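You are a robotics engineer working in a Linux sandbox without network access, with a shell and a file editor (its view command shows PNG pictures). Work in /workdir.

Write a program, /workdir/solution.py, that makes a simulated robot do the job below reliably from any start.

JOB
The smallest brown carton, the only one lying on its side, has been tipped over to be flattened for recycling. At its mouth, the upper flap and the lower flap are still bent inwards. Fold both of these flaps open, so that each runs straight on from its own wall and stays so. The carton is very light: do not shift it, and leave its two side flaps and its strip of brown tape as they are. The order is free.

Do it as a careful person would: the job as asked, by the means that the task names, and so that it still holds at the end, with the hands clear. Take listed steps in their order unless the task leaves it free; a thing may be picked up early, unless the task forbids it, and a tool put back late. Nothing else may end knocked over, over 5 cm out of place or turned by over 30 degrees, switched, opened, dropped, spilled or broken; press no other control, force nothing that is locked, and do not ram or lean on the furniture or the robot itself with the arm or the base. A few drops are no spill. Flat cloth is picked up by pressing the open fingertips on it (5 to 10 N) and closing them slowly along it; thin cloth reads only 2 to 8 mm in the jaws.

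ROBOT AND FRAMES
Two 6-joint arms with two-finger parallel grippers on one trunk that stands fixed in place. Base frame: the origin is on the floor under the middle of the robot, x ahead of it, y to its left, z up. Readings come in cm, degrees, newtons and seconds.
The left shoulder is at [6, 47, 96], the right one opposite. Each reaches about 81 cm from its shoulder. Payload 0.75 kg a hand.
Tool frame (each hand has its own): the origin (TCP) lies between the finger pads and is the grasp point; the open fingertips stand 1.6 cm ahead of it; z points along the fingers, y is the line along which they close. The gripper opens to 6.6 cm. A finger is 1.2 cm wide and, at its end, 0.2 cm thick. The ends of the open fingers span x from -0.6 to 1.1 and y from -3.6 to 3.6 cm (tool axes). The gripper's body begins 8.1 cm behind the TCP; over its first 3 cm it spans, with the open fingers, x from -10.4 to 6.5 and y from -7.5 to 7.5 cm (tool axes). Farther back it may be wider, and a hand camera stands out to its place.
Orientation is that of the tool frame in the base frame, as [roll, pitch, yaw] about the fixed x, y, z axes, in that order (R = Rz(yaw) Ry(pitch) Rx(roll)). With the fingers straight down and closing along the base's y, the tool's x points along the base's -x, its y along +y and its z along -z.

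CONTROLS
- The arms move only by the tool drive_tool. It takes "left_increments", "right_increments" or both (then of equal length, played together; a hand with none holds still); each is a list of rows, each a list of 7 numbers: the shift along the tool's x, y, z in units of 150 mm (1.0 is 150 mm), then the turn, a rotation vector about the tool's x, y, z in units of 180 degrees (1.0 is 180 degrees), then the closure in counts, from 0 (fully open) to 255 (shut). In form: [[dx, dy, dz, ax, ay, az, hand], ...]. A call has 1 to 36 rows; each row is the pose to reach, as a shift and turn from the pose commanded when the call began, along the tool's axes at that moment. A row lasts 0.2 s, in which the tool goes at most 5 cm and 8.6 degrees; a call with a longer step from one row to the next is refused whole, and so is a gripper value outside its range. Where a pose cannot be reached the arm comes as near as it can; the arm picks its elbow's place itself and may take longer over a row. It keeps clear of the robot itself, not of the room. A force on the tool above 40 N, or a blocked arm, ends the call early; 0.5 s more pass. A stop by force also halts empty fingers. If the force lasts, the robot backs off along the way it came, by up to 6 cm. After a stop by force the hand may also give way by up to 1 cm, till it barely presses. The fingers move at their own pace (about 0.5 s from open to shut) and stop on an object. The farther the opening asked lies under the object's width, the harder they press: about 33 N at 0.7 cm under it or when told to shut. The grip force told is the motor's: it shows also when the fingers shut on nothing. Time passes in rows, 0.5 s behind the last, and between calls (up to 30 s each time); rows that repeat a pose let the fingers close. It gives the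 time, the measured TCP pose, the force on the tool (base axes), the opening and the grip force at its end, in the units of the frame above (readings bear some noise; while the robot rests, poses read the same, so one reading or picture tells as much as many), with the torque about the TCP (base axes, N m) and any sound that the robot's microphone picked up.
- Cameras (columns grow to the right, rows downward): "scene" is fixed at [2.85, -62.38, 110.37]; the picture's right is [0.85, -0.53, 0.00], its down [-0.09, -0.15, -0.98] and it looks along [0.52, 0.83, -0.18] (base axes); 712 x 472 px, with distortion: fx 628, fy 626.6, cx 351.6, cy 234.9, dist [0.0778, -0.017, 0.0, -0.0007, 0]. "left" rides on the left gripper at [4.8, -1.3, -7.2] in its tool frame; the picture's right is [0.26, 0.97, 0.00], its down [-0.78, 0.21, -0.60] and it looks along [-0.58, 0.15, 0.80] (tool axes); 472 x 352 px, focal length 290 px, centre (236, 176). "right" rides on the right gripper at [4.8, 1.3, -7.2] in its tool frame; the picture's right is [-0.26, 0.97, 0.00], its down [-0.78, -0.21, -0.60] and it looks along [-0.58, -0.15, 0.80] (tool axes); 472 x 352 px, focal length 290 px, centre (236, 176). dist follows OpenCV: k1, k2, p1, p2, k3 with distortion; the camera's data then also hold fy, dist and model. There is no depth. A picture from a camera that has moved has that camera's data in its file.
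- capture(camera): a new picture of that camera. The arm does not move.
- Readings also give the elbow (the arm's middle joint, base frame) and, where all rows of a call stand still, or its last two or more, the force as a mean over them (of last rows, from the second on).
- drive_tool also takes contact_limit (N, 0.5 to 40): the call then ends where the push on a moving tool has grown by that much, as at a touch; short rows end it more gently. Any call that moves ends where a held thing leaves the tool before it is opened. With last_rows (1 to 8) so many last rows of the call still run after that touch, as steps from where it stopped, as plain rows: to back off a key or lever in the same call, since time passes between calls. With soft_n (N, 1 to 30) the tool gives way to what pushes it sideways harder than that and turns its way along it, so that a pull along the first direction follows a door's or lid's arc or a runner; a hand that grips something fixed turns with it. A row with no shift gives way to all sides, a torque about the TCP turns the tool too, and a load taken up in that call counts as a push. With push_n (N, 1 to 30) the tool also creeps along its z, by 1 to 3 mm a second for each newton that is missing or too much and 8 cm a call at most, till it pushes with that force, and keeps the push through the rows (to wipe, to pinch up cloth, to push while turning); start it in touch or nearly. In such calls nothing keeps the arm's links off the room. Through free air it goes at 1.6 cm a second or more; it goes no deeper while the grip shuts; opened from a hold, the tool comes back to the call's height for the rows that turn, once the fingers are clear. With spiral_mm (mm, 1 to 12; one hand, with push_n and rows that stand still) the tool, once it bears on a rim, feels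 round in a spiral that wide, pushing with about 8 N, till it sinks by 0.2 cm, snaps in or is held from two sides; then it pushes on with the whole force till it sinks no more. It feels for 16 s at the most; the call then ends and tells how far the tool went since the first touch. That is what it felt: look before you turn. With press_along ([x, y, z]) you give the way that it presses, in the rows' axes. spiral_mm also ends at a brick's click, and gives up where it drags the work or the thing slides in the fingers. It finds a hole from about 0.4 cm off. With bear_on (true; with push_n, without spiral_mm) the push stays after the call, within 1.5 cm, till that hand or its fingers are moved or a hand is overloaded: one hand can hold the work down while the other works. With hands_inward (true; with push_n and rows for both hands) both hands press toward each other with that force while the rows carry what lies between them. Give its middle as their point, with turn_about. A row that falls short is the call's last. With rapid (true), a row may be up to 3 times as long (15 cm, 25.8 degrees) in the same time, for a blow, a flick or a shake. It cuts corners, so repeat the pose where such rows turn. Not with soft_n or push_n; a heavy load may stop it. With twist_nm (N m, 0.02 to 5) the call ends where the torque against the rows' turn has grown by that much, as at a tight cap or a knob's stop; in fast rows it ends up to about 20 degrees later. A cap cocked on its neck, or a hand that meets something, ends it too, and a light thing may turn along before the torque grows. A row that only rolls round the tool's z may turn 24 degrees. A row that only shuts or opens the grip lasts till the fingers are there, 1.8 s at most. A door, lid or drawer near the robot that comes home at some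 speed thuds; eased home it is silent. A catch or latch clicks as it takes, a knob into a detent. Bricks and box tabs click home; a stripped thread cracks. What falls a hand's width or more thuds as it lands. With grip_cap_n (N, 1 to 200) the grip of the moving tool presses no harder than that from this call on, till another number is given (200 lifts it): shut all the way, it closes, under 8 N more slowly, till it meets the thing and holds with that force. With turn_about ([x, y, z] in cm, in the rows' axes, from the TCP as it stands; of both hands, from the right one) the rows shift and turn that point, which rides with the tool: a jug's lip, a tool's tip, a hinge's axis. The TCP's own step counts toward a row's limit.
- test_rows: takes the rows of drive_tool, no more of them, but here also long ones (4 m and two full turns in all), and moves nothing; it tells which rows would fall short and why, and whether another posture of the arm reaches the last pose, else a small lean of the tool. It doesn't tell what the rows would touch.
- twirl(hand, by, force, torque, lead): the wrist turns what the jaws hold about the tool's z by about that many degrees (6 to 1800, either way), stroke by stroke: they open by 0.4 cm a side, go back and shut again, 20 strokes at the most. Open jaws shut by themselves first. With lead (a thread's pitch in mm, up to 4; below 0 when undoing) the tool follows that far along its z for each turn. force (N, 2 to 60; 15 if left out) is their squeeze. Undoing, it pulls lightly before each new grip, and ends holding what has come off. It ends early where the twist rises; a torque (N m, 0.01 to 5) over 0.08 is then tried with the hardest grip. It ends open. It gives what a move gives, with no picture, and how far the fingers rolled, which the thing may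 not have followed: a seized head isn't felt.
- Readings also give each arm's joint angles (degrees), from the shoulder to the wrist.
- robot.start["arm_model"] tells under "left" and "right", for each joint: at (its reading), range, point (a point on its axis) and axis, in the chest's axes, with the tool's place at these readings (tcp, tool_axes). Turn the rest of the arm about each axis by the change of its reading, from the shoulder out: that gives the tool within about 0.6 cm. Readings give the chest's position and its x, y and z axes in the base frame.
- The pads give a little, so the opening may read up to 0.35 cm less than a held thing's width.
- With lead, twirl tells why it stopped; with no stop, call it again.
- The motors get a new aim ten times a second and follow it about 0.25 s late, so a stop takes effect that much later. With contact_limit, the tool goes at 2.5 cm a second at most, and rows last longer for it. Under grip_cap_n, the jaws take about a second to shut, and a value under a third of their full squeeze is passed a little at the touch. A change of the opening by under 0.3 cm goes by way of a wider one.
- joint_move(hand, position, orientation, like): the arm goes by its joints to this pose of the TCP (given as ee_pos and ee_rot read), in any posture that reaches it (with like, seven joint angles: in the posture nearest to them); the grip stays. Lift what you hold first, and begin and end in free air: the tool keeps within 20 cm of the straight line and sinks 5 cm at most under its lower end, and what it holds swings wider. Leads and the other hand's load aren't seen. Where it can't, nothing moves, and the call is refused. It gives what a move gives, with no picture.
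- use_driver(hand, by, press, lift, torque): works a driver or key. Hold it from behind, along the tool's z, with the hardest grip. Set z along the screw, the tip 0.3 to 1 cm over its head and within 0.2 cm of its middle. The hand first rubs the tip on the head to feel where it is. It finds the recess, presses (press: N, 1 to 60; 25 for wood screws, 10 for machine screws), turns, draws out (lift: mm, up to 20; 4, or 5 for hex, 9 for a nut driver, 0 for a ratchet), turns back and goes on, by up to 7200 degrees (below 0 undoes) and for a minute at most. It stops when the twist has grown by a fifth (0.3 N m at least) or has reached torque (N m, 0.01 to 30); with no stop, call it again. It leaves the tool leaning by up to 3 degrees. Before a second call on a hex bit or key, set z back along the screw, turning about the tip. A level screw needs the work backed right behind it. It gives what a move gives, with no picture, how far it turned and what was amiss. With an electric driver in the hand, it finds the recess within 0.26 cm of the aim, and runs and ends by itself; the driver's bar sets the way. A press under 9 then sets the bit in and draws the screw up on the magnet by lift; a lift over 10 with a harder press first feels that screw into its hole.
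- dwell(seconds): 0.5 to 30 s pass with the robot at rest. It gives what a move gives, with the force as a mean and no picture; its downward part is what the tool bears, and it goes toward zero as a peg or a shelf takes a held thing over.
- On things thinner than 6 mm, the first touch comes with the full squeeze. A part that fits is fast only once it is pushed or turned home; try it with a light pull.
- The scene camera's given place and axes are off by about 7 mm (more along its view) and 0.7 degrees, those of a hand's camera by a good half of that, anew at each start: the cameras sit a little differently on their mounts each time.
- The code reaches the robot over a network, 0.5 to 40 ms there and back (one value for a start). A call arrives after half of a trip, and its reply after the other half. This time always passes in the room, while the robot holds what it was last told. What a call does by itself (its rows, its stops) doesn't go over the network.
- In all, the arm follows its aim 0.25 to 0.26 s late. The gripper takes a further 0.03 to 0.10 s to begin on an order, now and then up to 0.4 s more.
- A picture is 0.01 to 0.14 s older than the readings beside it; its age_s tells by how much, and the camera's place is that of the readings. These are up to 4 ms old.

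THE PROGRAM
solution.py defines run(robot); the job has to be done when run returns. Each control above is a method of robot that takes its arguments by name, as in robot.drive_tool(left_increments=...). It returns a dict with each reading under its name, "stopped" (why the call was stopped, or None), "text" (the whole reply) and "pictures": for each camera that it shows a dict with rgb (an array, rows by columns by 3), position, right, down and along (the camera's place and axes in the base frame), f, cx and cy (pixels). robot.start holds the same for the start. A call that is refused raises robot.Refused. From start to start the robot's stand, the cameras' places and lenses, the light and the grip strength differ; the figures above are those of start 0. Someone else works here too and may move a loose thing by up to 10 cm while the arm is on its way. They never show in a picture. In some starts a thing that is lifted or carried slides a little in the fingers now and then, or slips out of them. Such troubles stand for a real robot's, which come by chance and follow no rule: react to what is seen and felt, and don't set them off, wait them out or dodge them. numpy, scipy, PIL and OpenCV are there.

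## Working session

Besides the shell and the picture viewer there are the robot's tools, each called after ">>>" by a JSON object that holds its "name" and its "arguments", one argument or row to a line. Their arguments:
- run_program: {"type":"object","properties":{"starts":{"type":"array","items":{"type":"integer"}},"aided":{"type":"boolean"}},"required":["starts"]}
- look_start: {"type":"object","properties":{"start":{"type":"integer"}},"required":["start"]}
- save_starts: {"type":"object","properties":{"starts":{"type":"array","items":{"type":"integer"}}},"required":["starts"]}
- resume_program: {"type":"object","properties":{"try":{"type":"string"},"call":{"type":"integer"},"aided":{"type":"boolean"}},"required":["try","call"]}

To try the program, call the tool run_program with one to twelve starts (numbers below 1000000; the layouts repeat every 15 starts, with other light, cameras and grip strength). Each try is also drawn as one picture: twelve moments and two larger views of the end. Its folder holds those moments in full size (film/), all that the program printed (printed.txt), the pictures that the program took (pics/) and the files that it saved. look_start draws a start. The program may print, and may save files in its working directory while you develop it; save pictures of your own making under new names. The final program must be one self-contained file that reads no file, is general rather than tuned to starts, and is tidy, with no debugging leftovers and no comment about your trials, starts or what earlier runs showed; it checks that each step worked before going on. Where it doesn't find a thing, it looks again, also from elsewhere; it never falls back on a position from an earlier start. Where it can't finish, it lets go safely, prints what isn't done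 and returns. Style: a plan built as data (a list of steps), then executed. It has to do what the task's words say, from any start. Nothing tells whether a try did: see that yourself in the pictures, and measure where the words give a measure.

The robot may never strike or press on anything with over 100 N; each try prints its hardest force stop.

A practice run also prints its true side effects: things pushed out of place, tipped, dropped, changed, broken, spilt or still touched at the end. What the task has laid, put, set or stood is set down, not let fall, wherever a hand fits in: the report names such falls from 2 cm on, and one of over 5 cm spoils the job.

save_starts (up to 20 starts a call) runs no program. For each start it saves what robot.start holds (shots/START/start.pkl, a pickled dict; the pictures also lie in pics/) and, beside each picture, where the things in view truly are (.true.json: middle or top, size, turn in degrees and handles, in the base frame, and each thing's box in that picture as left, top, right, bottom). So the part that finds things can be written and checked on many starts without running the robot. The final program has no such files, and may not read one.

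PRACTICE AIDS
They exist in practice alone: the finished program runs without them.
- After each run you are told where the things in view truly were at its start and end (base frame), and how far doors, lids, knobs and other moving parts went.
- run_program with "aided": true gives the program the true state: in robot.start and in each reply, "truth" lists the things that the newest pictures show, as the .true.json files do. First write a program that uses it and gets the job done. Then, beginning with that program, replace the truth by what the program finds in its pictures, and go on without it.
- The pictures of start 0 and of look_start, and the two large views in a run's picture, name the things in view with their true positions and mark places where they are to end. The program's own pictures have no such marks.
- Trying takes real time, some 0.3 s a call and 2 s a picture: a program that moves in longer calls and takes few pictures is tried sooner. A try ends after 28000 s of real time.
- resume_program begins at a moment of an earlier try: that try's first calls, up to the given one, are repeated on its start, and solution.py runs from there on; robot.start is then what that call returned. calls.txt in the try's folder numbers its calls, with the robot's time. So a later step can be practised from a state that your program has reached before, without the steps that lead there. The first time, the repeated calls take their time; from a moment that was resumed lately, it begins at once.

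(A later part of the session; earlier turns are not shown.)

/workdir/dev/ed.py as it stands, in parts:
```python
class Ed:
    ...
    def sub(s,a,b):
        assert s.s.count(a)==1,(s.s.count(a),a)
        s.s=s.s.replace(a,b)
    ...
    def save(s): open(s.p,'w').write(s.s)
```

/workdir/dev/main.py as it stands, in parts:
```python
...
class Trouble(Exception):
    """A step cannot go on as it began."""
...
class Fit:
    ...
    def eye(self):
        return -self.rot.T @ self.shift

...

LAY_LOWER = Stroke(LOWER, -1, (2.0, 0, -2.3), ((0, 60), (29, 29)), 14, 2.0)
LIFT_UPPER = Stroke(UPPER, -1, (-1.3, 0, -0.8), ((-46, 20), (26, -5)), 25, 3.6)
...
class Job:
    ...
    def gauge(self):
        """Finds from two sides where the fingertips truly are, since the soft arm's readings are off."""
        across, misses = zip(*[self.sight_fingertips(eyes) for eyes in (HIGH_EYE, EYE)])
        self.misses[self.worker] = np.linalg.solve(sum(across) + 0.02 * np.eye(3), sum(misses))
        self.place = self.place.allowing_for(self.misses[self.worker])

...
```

```bash
cd /workdir; sed -n 330,465p dev/main.py; cat dev/wrap.py; cat dev/tr.py; cat dev/inj.py; cat dev/ed.py
```

```text
            normal = np.array([cos(360 * k / bins / 2), sin(360 * k / bins / 2)], np.float32)
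            edge = cv2.GaussianBlur(self.strength(self.slopes, normal) ** 2 * self.free, (0, 0), 1.5)
            edge = cv2.GaussianBlur(cv2.dilate(edge, np.ones((7, 7))), (0, 0), 2)
            maps.append((edge - 0.7 * cv2.GaussianBlur(edge, (0, 0), 12))[::stride, ::stride])
        usual = np.percentile(self.brown[self.free > 0], 30)
        maps.append((np.clip((self.brown - usual) / 0.4, 0, 1) * self.free)[::stride, ::stride])
        maps = np.pad(maps, ((0, 0), (margin, margin), (margin, margin)))
        slides = np.mgrid[-10:11, -10:11].reshape(2, -1).T
        points, ways, _ = outline(angles, 2.0)
        inner = MIDDLE + 0.7 * (points[::3] - MIDDLE)
        found = []
        for across, down, far, heading in itertools.product(
                (-120, -40, 40, 120), (-80, 0, 80), np.geomspace(30, 60, 11), range(-30, 31, 10)):
            rot, ray = self.axes.T @ turn("z", heading), unit(np.array([across, down, self.f]))
            fit = Fit(rot, far * ray - rot @ MIDDLE, np.array(angles, float))
            seen = unhidden(points, fit.eye, angles)
            px = self.project(fit, points[seen])
            way = self.project(fit, points[seen] + 0.1 * ways[seen]) - px
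            layer = np.rint(np.arctan2(-way[:, 0], way[:, 1]) / np.pi * bins).astype(int) % bins
            score = 0
            for spots, layers, weight in ((px, layer, 1.0), (self.project(fit, inner), bins, 0.25)):
                at = np.rint(spots / stride).astype(int) + margin + slides[:, None]
                score = score + weight * maps[layers, at[..., 1], at[..., 0]].mean(1)
            found.append((score.max(), fit, ray, [across, down] + stride * slides[score.argmax()]))
        found.sort(key=lambda item: -item[0])
        return [fit.swung(ray, np.append(px, self.f)) for _, fit, ray, px in found[:count]]

    def search(self, angles):
        """The best fit of the carton anywhere in the picture, or None."""
        fits = sorted(filter(self.plausible, map(self.refine, self.guesses(angles, 30))), key=lambda fit: -fit.quality)
        good = [fit for fit in map(self.polish, fits[:3]) if self.plausible(fit) and fit.quality >= GOOD_FIT]
        return max(good, key=lambda fit: fit.quality, default=None)

    def plausible(self, fit):
        """Whether a fit has the carton level and within an arm's length."""
        return (self.axes @ fit.rot)[2, 2] > cos(13) and 25 < np.linalg.norm(fit.eye - MIDDLE) < 62

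    def polish(self, fit):
        """Tries each flap over its whole swing, in case the fit has settled on a wrong edge."""
        for flap, swing in SWING.items():
            trial = self.refine(fit.with_angle(flap, self.flap_angle(fit, flap, *swing)[0]), (6, 4, 3, 3))
            fit = max(fit, trial, key=lambda each: each.quality)
        return fit


@dataclass
class Sighting:
    """One view: the TCP as read, the TCP as seen in the carton's frame, and the carton's yaw and flaps."""
    read: np.ndarray
    seen: np.ndarray
    yaw: float
    angles: np.ndarray


def place_from(sightings):
    """The carton's place and the worst disagreement. The hands' positions count for more than their turns."""
    read, seen = np.array([s.read for s in sightings]), np.array([s.seen for s in sightings])
    flat = np.array([1, 1j, 0])
    by_position = np.vdot((seen - seen.mean(0)) @ flat, (read - read.mean(0)) @ flat)
    by_turn = sum(cos(s.yaw) + 1j * sin(s.yaw) for s in sightings)
    yaw = np.angle(by_position + 60 * by_turn, deg=True)
    origins = read - seen @ turn("z", yaw).T
    return Place(origins.mean(0), yaw), np.linalg.norm(origins - origins.mean(0), axis=1).max()


# ---------------------------------------------------------------- the robot

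class Hand:
    """One arm with its camera. It keeps the commanded pose, from which the rows of a move count."""

    def __init__(self, robot, side):
        self.robot, self.side, self.grip = robot, side, OPEN
        self.read(robot.start)
        self.commanded = self.position, self.axes
        shot = robot.start["pictures"][side]
        self.eye_offset = self.axes.T @ (shot["position"] - self.position)
        self.eye_axes = self.axes.T @ np.array([shot["right"], shot["down"], shot["along"]]).T
        column, row = CLEAR_PIXEL[side]
        self.gaze = self.eye_axes @ unit(np.array([column - shot["cx"], row - shot["cy"], shot["f"]]))

    def read(self, reply):
        self.position = np.array(reply[self.side + "_ee_pos"], float)
        self.axes = turn("xyz", reply[self.side + "_ee_rot"])
        self.width = reply[self.side + "_width"]

    @property
    def lag(self):
        return self.commanded[0] - self.position

    def move(self, poses, stride=3.0):
        """Commands straight ways through the poses (position, axes)."""
        path = [self.commanded]
        for pose in poses:
            path += between(path[-1], pose, stride)
        for first in range(1, len(path), MOST_ROWS):
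            stretch = path[first:first + MOST_ROWS]
            rows = [[*map(float, offset(self.commanded, pose) / ROW_UNITS), self.grip] for pose in stretch]
            reply = self.robot.drive_tool(**{self.side + "_increments": rows})
            self.read(reply)
            self.commanded = stretch[-1]
            if reply["stopped"] or any("out of reach" in key for key in reply):
                self.commanded = self.position, self.axes
                if reply["stopped"]:
                    raise Trouble(f"the {self.side} hand was stopped ({reply['stopped']})")
                raise OutOfReach(f"the {self.side} hand does not reach that far")

    def reach(self, position, axes):
        """Moves to a pose, commanding as far beyond it as the soft arm now trails."""
        self.move([(position + self.lag, self.commanded[1] @ self.axes.T @ axes)], 0.5)

    def look_at(self, eye, target):
        """Opens the fingers and takes the camera as near as it gets to a place from which it faces a target."""
        way = unit(np.subtract(target, eye))
        dip = min(np.arange(0, STEEPEST_DIP, 0.5), key=lambda each: abs((aim(each, 0) @ self.gaze)[2] - way[2]))
        axes = aim(dip, bearing(way) - bearing(aim(dip, 0) @ self.gaze))
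        self.grip = OPEN
        with contextlib.suppress(OutOfReach):
            self.move([(eye - axes @ self.eye_offset, axes)])
        self.read(self.robot.dwell(seconds=0.5))

    def picture(self, covered=()):
        finger = solid(FINGER) + [0, self.width / 2, 0]
        own = [(finger * [1, side, 1] - self.eye_offset) @ self.eye_axes for side in (1, -1)]
        return Picture(self.robot.capture(camera=self.side)["pictures"][self.side], [*own, *covered])

    def sighting(self, fit):
        carton_to_tool = self.eye_axes @ fit.rot
        return Sighting(self.position, fit.eye - carton_to_tool.T @ self.eye_offset,
                        bearing(self.axes @ carton_to_tool[:, 0]), fit.angles)


# ---------------------------------------------------------------- the job

@dataclass(frozen=True)
class Stroke:
    """A way of leading a flap with the shut fingers."""


import pickle
np.set_printoptions(precision=2,suppress=True,linewidth=200)
_run=run
class Spy:
    def __init__(s,r): s.r=r; s.start=r.start; s.Refused=r.Refused; s.last=dict(r.start); s.log=[]; s.T={}; s.note(r.start)
    def note(s,x):
        s.last={**s.last,**x}
        s.T.update({t['name'].replace('small carton','').strip():t for t in x.get('truth',[])}); return x
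    def drive_tool(s,**k): return s.note(s.r.drive_tool(**k))
    def dwell(s,**k): return s.note(s.r.dwell(**k))
    def capture(s,**k):
        x=s.note(s.r.capture(**k)); s.log.append({**s.last,'truth':list(s.T.values())}); return x
    def ang(s): return np.array([s.T.get('top %s flap'%k,{}).get('now',np.nan) for k in('back','front','left','right')])
    def piv(s,k='front'): return np.array(s.T.get('top %s flap'%k,{}).get('pivot',[np.nan]*3))
def run(robot):
    spy=Spy(robot); out=open('trace.txt','w'); S={'tip':0}
    def tr(*a): print(spy.last['time'],len(spy.log)-1,*a,file=out,flush=True)
    def hook(cls,name,after):
        f=getattr(cls,name)
        def g(self,*a,**k):
            r=None
            try:
                r=f(self,*a,**k); return r
            finally: after(self,r,*a)
        setattr(cls,name,g); return g
    def sh():
        if 'U' not in S or np.isnan(S['U'][0]): S['U']=spy.piv('back')
        d=spy.piv('back')-S['U']; S['tip']=max(S['tip'],np.linalg.norm(d)); return d
    hook(Picture,'search',lambda s,r,*a:(sh(),tr('search q %.2f'%r.quality,'eye',r.eye,'dang',r.angles-spy.ang()) if r else tr('search none')))
    hook(Hand,'sighting',lambda s,r,*a:tr('sight',s.side,r.read-spy.piv()-turn('z',-1)@r.seen,'yaw %.1f'%r.yaw))
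    hook(Picture,'flap_angle',lambda s,r,*a:S.update(q=r[1]))
    hook(Picture,'fingertips',lambda s,r,*a:(S.setdefault('mis',[]).append(round(float(r[1]),2)),S.setdefault('G',[]).append((s,*a,len(spy.log)-1))))
    hook(Job,'sight_fingertips',lambda s,r,*a:r and (tr('across',r[1]),pickle.dump(dict(pic=vars(S['G'][-1][0]),hull=S['G'][-1][1],before=vars(S['G'][-1][2]),rgb=spy.log[S['G'][-1][3]]['pictures'][s.watcher.side]['rgb'],fit=vars(s.anchor),err=s.place.origin-spy.piv()),open('tips%d.pkl'%len(S['G']),'wb'))))
    hook(Hand,'move',lambda s,r,*a:tr(s.side[0],(s.position-spy.piv()).round(1),'lag',s.lag.round(1),spy.ang()[:2],sh()))
    hook(Job,'follow',lambda s,r,*a:tr('    follow','UL'[a[0]],r and round(r),'true',spy.ang()[a[0]],'q %.2f %.2f'%(S['q'],s.fit.quality),s.anchor and '%.2f'%np.linalg.norm(s.fit.to_camera(MIDDLE)-s.anchor.to_camera(MIDDLE))))
    def staged(st):
        def act(job):
            S['tip']=0
            try: st.action(job)
            finally:
                m=(st.action.__name__,'t',spy.last['time'])
                if st.vital: m+=(job.place and job.place.origin-spy.piv(),job.place and round(job.place.yaw,1))
                elif st.action.__name__=='gauge': m+=('miss',job.misses.get(job.worker),S.get('mis'),spy.ang()[:2],sh())
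                else: m+=('seen',job.angles[:2].round(),'true',spy.ang(),'shift',sh(),'tip %.1f'%S['tip'])
                tr(*m)
                if st.action.__name__!='find': print(*m)
        return replace(st,action=act)
    PLAN[:]=[staged(s) for s in PLAN]
    if 'inject' in globals(): inject(spy,hook)
    try: _run(spy)
    finally: pickle.dump(spy.log,open('log.pkl','wb'))
import sys,re
d,a,b=sys.argv[1],float(sys.argv[2]),float(sys.argv[3]); o=[]
for l in open('runs/%s/trace.txt'%d):
    w=l.split()
    if not a<=float(w[0])<=b: continue
    if w[2]=='follow':
        if o: o[-1]+=' see '+w[4]
    else: o.append(re.sub(r' +',' ',l.strip()).replace('[ ','[').replace(' ]',']'))
print('\n'.join(o))
def inject(spy,hook):
    del PLAN[4:]
class Ed:
    def __init__(s,p): s.p=p; s.s=open(p).read()
    def sub(s,a,b):
        assert s.s.count(a)==1,(s.s.count(a),a)
        s.s=s.s.replace(a,b)
    def between(s,a,b,new):
        i=s.s.index(a); j=s.s.index(b,i) if b else len(s.s); s.s=s.s[:i]+new+s.s[j:]
    def save(s): open(s.p,'w').write(s.s)
```

```bash
cd /workdir; python3 dev/tr.py 023_start12 100 124; python3 dev/tr.py 023_start7 102 122
```

```text
100.2 63 r [-4.6 0.6 23.1] lag [0.2 0. 1.9] [-29.8 8.8] [0.1 0. 0.] see -28
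103.4 64 r [-9.8 0.5 16.5] lag [-0.2 -0. 1.1] [1.2 8.9] [0.1 0. 0.] see 2
103.4 65 fold_upper t 103.4 seen [2. 8.] true [1.2 8.9 -12.7 -19.6] shift [0.1 0. 0.] tip 0.2 see 8
104.8 66 r [-9.9 0.4 11.9] lag [-0.1 0. -0.6] [1.2 8.9] [0.1 0. 0.]
107.6 67 r [-2.1 0.7 5.4] lag [0.2 -0.1 -0.3] [4.4 8.9] [0.3 0.1 0.2]
108.3 68 r [-2.1 0.7 5.2] lag [0.3 -0.1 -0.3] [6.6 9.] [0.5 0.1 0.1]
109.0 69 r [-2.1 0.7 5.] lag [0.3 -0.1 -0.3] [8.7 9.] [0.4 0.1 0.1]
109.8 70 r [-2.1 0.7 4.6] lag [0.2 -0.1 -0.3] [11.1 9.1] [0.4 0.1 0.1]
110.5 71 r [-2.1 0.7 4.5] lag [0.1 -0.2 -0.3] [12.8 9.1] [0.3 0. 0.]
111.3 72 r [-2.1 0.7 4.2] lag [-0.1 -0.2 -0.4] [12.8 9.1] [0.3 0. 0.]
112.0 73 r [-2.2 0.6 3.9] lag [-0.2 -0.1 -0.4] [12.8 9.1] [0.3 0. 0.]
113.0 74 r [-2.4 0.6 3.5] lag [-0.1 -0. -0.3] [12.8 8.7] [0.3 0. 0.]
113.7 75 r [-2.4 0.7 3.2] lag [-0.1 -0.1 -0.3] [12.9 3.1] [0.3 0. 0.]
114.4 76 r [-2.4 0.7 3.1] lag [-0.2 -0.1 -0.4] [12.9 0.9] [0.3 0. 0.]
115.2 77 r [-2.4 0.8 3.] lag [-0.2 -0.2 -0.7] [13. 0.2] [0.3 0. 0.]
115.9 78 r [-2.4 0.8 3.] lag [-0.2 -0.4 -1.] [13.1 0.1] [0.3 0. 0.]
116.6 79 r [-2.4 0.8 3.] lag [-0.3 -0.6 -1.3] [13.2 0.] [0.3 0. 0.]
117.4 80 r [-2.4 0.9 3.] lag [-0.4 -0.8 -1.6] [13.2 -0.] [0.4 0. 0.]
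120.5 80 r [-10.1 0.3 10.1] lag [-0.2 0.1 1.3] [13.4 6.7] [0.4 0. 0.] see 7
120.5 81 fold_lower t 120.5 seen [2. 7.] true [13.4 6.7 -12.7 -19.6] shift [0.4 0. 0.] tip 0.5
123.0 81 r [-20.1 -20.6 24.9] lag [0.2 -0.1 0.7] [13.4 6.7] [0.4 0. 0.]
103.6 64 r [-11.5 2.4 16.3] lag [-0.3 0.1 1.3] [0.2 9.] [0.1 0.4 0.] see 2
103.6 65 fold_upper t 103.6 seen [2. 8.] true [0.2 9. -14.9 -19.6] shift [0.1 0.4 0.] tip 0.4 see 9
105.0 66 r [-11.5 2.5 11.4] lag [-0.3 0. -0.5] [0.2 9.] [0.1 0.4 0.]
107.8 67 r [-3.7 2.4 5.1] lag [0.1 0.2 -0.3] [3.1 9.6] [0.4 0.3 0.2]
108.7 68 r [-3.9 2.5 4.6] lag [-0. 0.1 -0.3] [6.2 9.7] [0.4 0.5 0.]
109.5 69 r [-4. 2.4 4.3] lag [-0.1 0.1 -0.3] [6.3 9.7] [0.4 0.5 0.]
110.2 70 r [-3.9 2.4 4.] lag [-0.3 0.1 -0.3] [6.3 9.7] [0.4 0.5 0.]
111.0 71 r [-4.1 2.4 3.6] lag [-0.3 0.1 -0.2] [6.3 9.7] [0.4 0.5 0.]
111.7 72 r [-4.2 2.5 3.4] lag [-0.3 0. -0.4] [6.3 9.7] [0.4 0.5 0.]
112.5 73 r [-4.3 2.3 3.1] lag [-0.2 0.2 -0.3] [6.3 6.] [0.4 0.5 0.]
113.2 74 r [-4.3 2.3 2.9] lag [-0.2 0.3 -0.4] [6.4 2.9] [0.4 0.5 0.]
114.0 75 r [-4.2 2.6 2.7] lag [-0.4 0.2 -0.5] [6.5 0.2] [0.4 0.5 0.]
114.7 76 r [-4.3 2.7 2.7] lag [-0.4 -0.1 -0.9] [6.6 0.] [0.4 0.5 0.]
115.4 77 r [-4.3 2.7 2.7] lag [-0.5 -0.3 -1.2] [6.7 0.1] [0.4 0.5 0.]
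116.2 78 r [-4.3 2.7 2.7] lag [-0.6 -0.6 -1.5] [6.8 0.1] [0.4 0.5 0.]
119.3 78 r [-11.9 2.3 9.5] lag [-0.2 0.2 1.4] [6.9 6.7] [0.4 0.5 0.] see 9
119.3 79 fold_lower t 119.3 seen [2. 9.] true [6.9 6.7 -14.9 -19.6] shift [0.4 0.5 0.] tip 0.6
121.9 79 r [-22.2 -18.5 24.4] lag [0. 0. 0.7] [6.9 6.7] [0.4 0.5 0.]
```

View /workdir/start0/pics/000_scene.png

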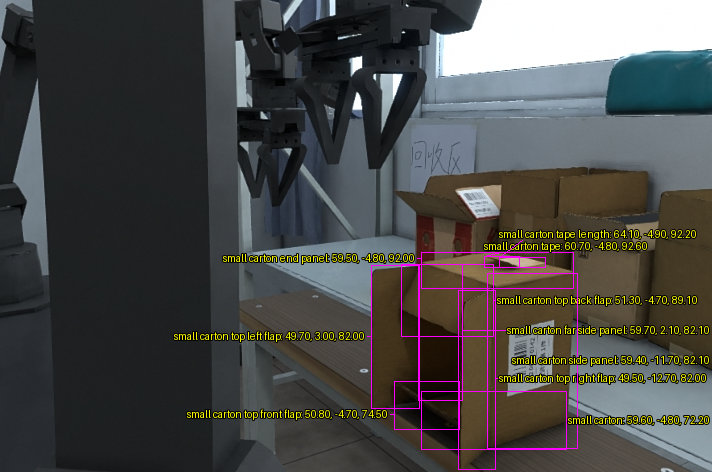

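```bash
cd /workdir; cat dev/crop2.py; ls runs/023_start12 runs/023_start12/film; python3 dev/crop2.py 023_start12:69:10 023_start12:79:10 023_start7:68:10 023_start3:70:10
```

```text
from dv import *
ims=[]
for arg in sys.argv[1:]:
    d,k,z=arg.split(':'); F={f[0]:f for f in frames('runs/'+d)}
    i,h,s,r,(Rc,L,ang)=F[int(k)]
    pic=Picture(s,fingers(r,h,s)); f=truefit(pic,s,Rc,L,ang)
    c=pic.project(f,np.array([[-6,0,float(z)]]))[0]
    im=cv2.getRectSubPix(s['rgb'],(160,150),(float(c[0]),float(c[1])))
    im=np.clip((im/255.)**.7*255,0,255).astype(np.uint8)
    im=cv2.resize(im,None,fx=3,fy=3,interpolation=cv2.INTER_CUBIC)
    p,R=tool(r,'right' if h=='left' else 'left')
    P=np.array([[0,0,1.8],[0,0,0],[0,0,-4],[0,0,-8.1],[-10.4,0,-8.1],[-1.5,0,-1.3]])
    for q in pic.project(f,(p+P@R.T-L)@Rc): cv2.circle(im,tuple(int(v) for v in (q-c+[80,75])*3),3,(0,255,0),-1)
    im=np.ascontiguousarray(im[::-1,::-1]); cv2.putText(im,'%s %.0f %.0f'%(arg,*ang[:2]),(5,20),0,.6,(255,255,0),2); ims.append(im)
sheet(ims,3)
runs/023_start12:
calls.txt
film
film.png
log.pkl
pics
printed.txt
solution.py
tips1.pkl
tips2.pkl
trace.txt

runs/023_start12/film:
00_0s.png
01_19s.png
02_31s.png
03_49s.png
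04_65s.png
05_85s.png
06_96s.png
07_115s.png
08_138s.png
09_163s.png
10_183s.png
11_213s.png
```

View /workdir/pics/m.png

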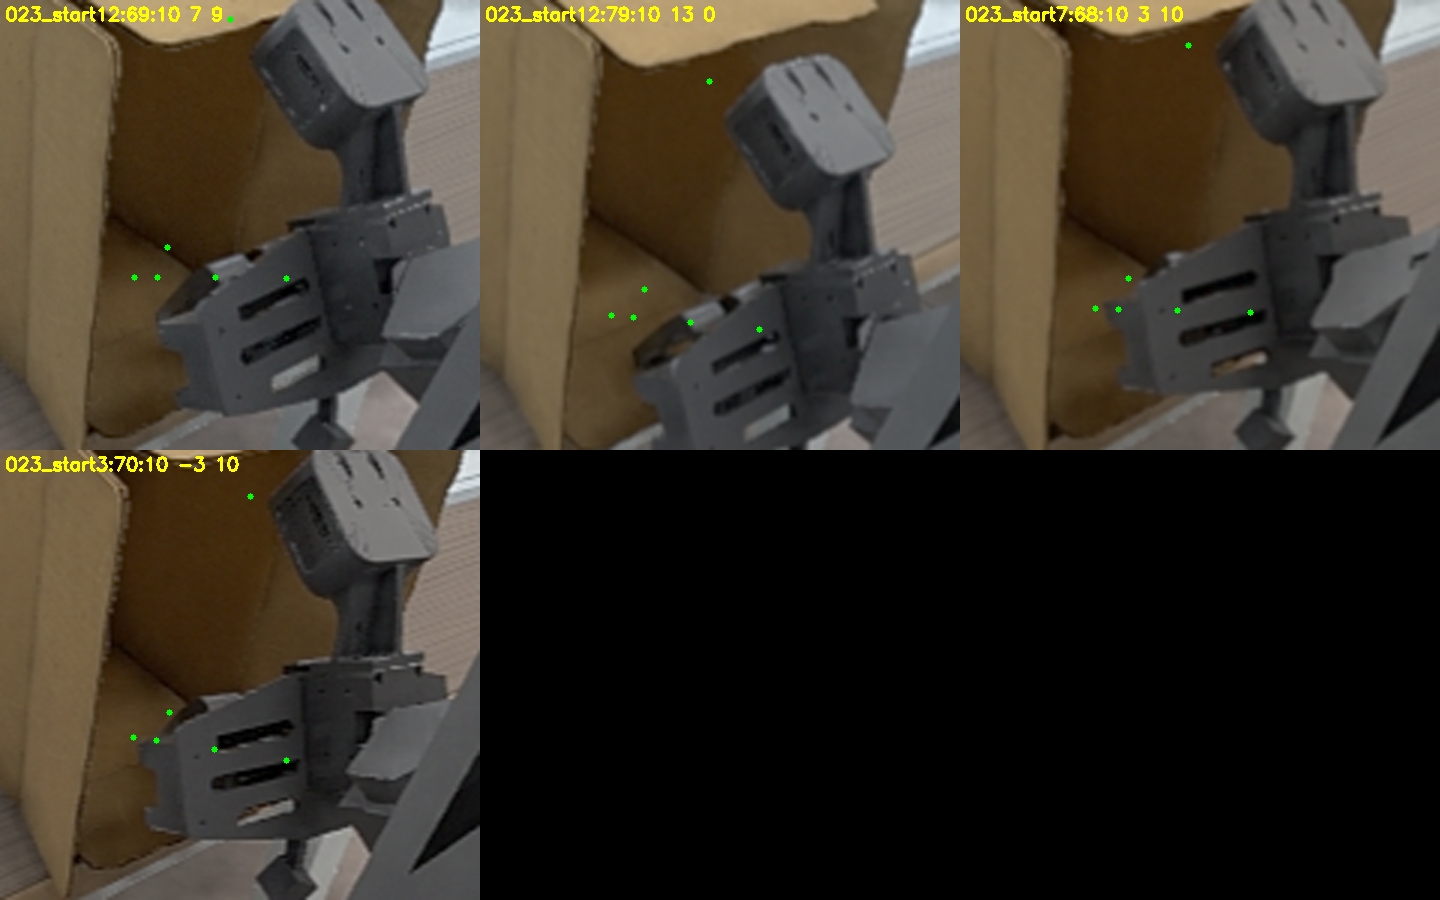

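View /workdir/runs/023_start12/film/07_115s.png

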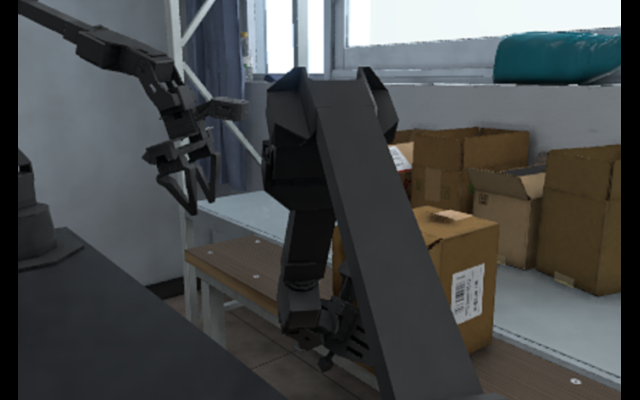

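```bash
cd /workdir; cat runs/023_start12/printed.txt; python3 dev/tr.py 023_start12 126 200 | cut -c1-110 | awk 'NR%2==0'
```

```text
measure t 15.3 [ 0.11  0.02 -0.72] 1.5
gauge t 39.0 miss [-1.65 -0.67 -2.07] [0.08, 0.1] [56.5 43.2] [0. 0. 0.]
fold_lower t 59.8 seen [56.  8.] true [ 56.6   6.7 -12.7 -19.6] shift [0. 0. 0.] tip 0.0
fold_upper t 84.5 seen [8. 8.] true [  7.5   8.4 -12.7 -19.6] shift [0.1 0.  0. ] tip 0.7
fold_upper t 103.4 seen [2. 8.] true [  1.2   8.9 -12.7 -19.6] shift [0.1 0.  0. ] tip 0.2
fold_lower t 120.5 seen [2. 7.] true [ 13.4   6.7 -12.7 -19.6] shift [0.4 0.  0. ] tip 0.5
inspect t 127.5 seen [13.  6.] true [ 13.4   6.7 -12.7 -19.6] shift [0.4 0.  0. ] tip 0.4
fold_upper t 150.7 seen [9. 6.] true [  8.1   8.2 -12.7 -19.6] shift [0.6 0.  0. ] tip 0.6
fold_upper t 173.3 seen [-15.   6.] true [-14.2   8.8 -12.7 -19.6] shift [0.6 0.  0. ] tip 0.7
fold_upper t 188.0 seen [2. 6.] true [  0.2   9.  -12.7 -19.6] shift [0.6 0.  0. ] tip 0.6
fold_lower t 206.0 seen [2. 8.] true [  0.8   6.7 -12.2 -20.2] shift [ 0.8 -0.1  0. ] tip 0.8
inspect t 213.1 seen [2. 7.] true [  0.8   6.7 -12.2 -20.2] shift [ 0.8 -0.1  0. ] tip 0.8
Done: the upper flap is 2 and the lower flap 7 degrees off straight.
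130.8 83 r [-10.3 0.3 16.3] lag [0. 0.1 -0.3] [13.4 6.7] [0.4 0. 0.]
133.6 84 r [-4. 0.9 16.7] lag [-0. -0.3 0.2] [13.4 6.7] [0.4 0. 0.] see 13
135.5 86 r [-4.2 0.3 16.2] lag [0.1 0.2 1.9] [13.4 6.7] [0.4 0. 0.] see 13
137.4 88 r [-4.1 0.7 17.7] lag [-0.1 0.1 1.6] [13.4 6.7] [0.4 0. 0.] see 13
139.3 90 r [-4.6 0.6 19.] lag [-0.2 -0. 1.3] [6.8 6.9] [0.4 0. 0.] see 10
141.3 92 r [-5. 0.6 20.3] lag [-0.2 -0. 1.3] [-3.5 7.1] [0.4 0. 0.] see 0.0
143.2 94 r [-5.4 0.5 21.5] lag [0.1 -0. 1.7] [-12.1 7.4] [0.4 0. 0.] see -9
145.1 96 r [-5.2 0.6 22.8] lag [0.2 0. 1.8] [-23.2 7.7] [0.4 0. 0.1] see -20
146.8 98 r [-5. 0.6 23.8] lag [0.2 -0. 1.8] [-32.8 7.9] [0.4 0. 0.1] see -28
150.7 100 r [-10.4 0.4 17.4] lag [-0.1 0. 1.3] [8.1 8.2] [0.6 0. 0.] see 9
151.7 101 r [-10.3 0.5 17.1] lag [-0.1 -0.1 -0.7] [8.1 8.2] [0.6 0. 0.]
154.6 102 r [-4.5 0.6 17.2] lag [0.1 -0.1 0.2] [8.1 8.2] [0.6 0. 0.] see 9
156.5 104 r [-4.5 0.5 17.1] lag [0. -0. 1.4] [8.1 8.2] [0.6 0. 0.] see 9
158.4 106 r [-4.6 0.5 18.2] lag [-0.1 0. 1.4] [8.1 8.2] [0.6 0. 0.] see 9
160.5 108 r [-4.9 0.6 19.5] lag [-0.2 0. 1.3] [4. 8.2] [0.6 0. 0.] see 7
162.5 110 r [-5.4 0.6 20.7] lag [-0.1 0. 1.3] [-5.5 8.3] [0.6 0. 0.] see -2
164.4 112 r [-5.7 0.5 21.9] lag [0.2 0.1 1.7] [-13.6 8.4] [0.6 0. 0.] see -10
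166.4 114 r [-5.3 0.6 23.4] lag [0.1 0. 1.7] [-26.4 8.5] [0.6 0. 0.] see -24
168.3 116 r [-4.8 0.5 24.7] lag [0.2 0.1 1.8] [-38.8 8.6] [0.6 0. 0.1] see -33
170.1 118 r [-4.4 0.7 25.3] lag [0.3 -0. 1.9] [-45. 8.7] [0.7 0. 0.1] see -41
173.3 120 fold_upper t 173.3 seen [-15. 6.] true [-14.2 8.8 -12.7 -19.6] shift [0.6 0. 0.] tip 0.7
177.4 121 r [-4.2 0.5 26.9] lag [0.3 0.1 -0.2] [-14.2 8.8] [0.6 0. 0.]
179.2 122 r [-3.9 0.6 26.1] lag [-0. -0.1 -0.7] [-14.2 8.8] [0.6 0. 0.] see -15
181.1 124 r [-4.4 0.6 25.] lag [-0.2 -0.1 -0.7] [-14.2 8.8] [0.6 0. 0.] see -14
183.2 126 r [-4.9 0.6 23.9] lag [-0.1 -0.1 -0.6] [-13.6 8.9] [0.6 0. 0.] see -14
185.1 128 r [-5.3 0.6 22.9] lag [-0.2 -0.1 -0.7] [-2.1 8.9] [0.6 0. 0.] see 2
188.0 130 fold_upper t 188.0 seen [2. 6.] true [0.2 9. -12.7 -19.6] shift [0.6 0. 0.] tip 0.6 see 9
193.2 132 r [-2.4 0.7 5.7] lag [0.1 -0.1 -0.3] [0.2 9.] [0.6 0. 0.]
194.8 134 r [-2.2 0.9 5.2] lag [-0.1 -0.4 -0.7] [0.2 9.] [0.6 0. 0.]
196.3 136 r [-2.4 0.5 4.4] lag [-0.2 -0.2 -0.6] [0.2 9.] [0.6 0. 0.]
197.8 138 r [-2.6 0.6 3.5] lag [-0.1 0.1 -0.3] [0.2 8.9] [0.6 0. 0.]
199.2 140 r [-2.6 0.8 3.2] lag [-0.3 -0.2 -0.6] [0.4 4.] [0.6 0. 0.]
```

```bash
cd /workdir; python3 - <<'E'
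import sys; sys.path.insert(0,'dev')
from ed import Ed
e=Ed('dev/main.py')
e.sub("((0, 60), (29, 29)), 14, 2.0)","((0, 60), (22, 22)), 14, 2.0)")
e.sub("""        self.misses[self.worker] = np.linalg.solve(sum(across) + 0.02 * np.eye(3), sum(misses))
""","""        miss = np.linalg.solve(sum(across) + 0.02 * np.eye(3), sum(misses))
        if np.linalg.norm(miss) > 5:
            raise Trouble("the two views of the fingertips disagree")
        self.misses[self.worker] = miss * [1, 0.5, 1]  # the hand's body is off by less and must clear the side flaps
""")
e.save()
E
cat dev/main.py dev/wrap.py > solution.py
```

```text
(no output)
```

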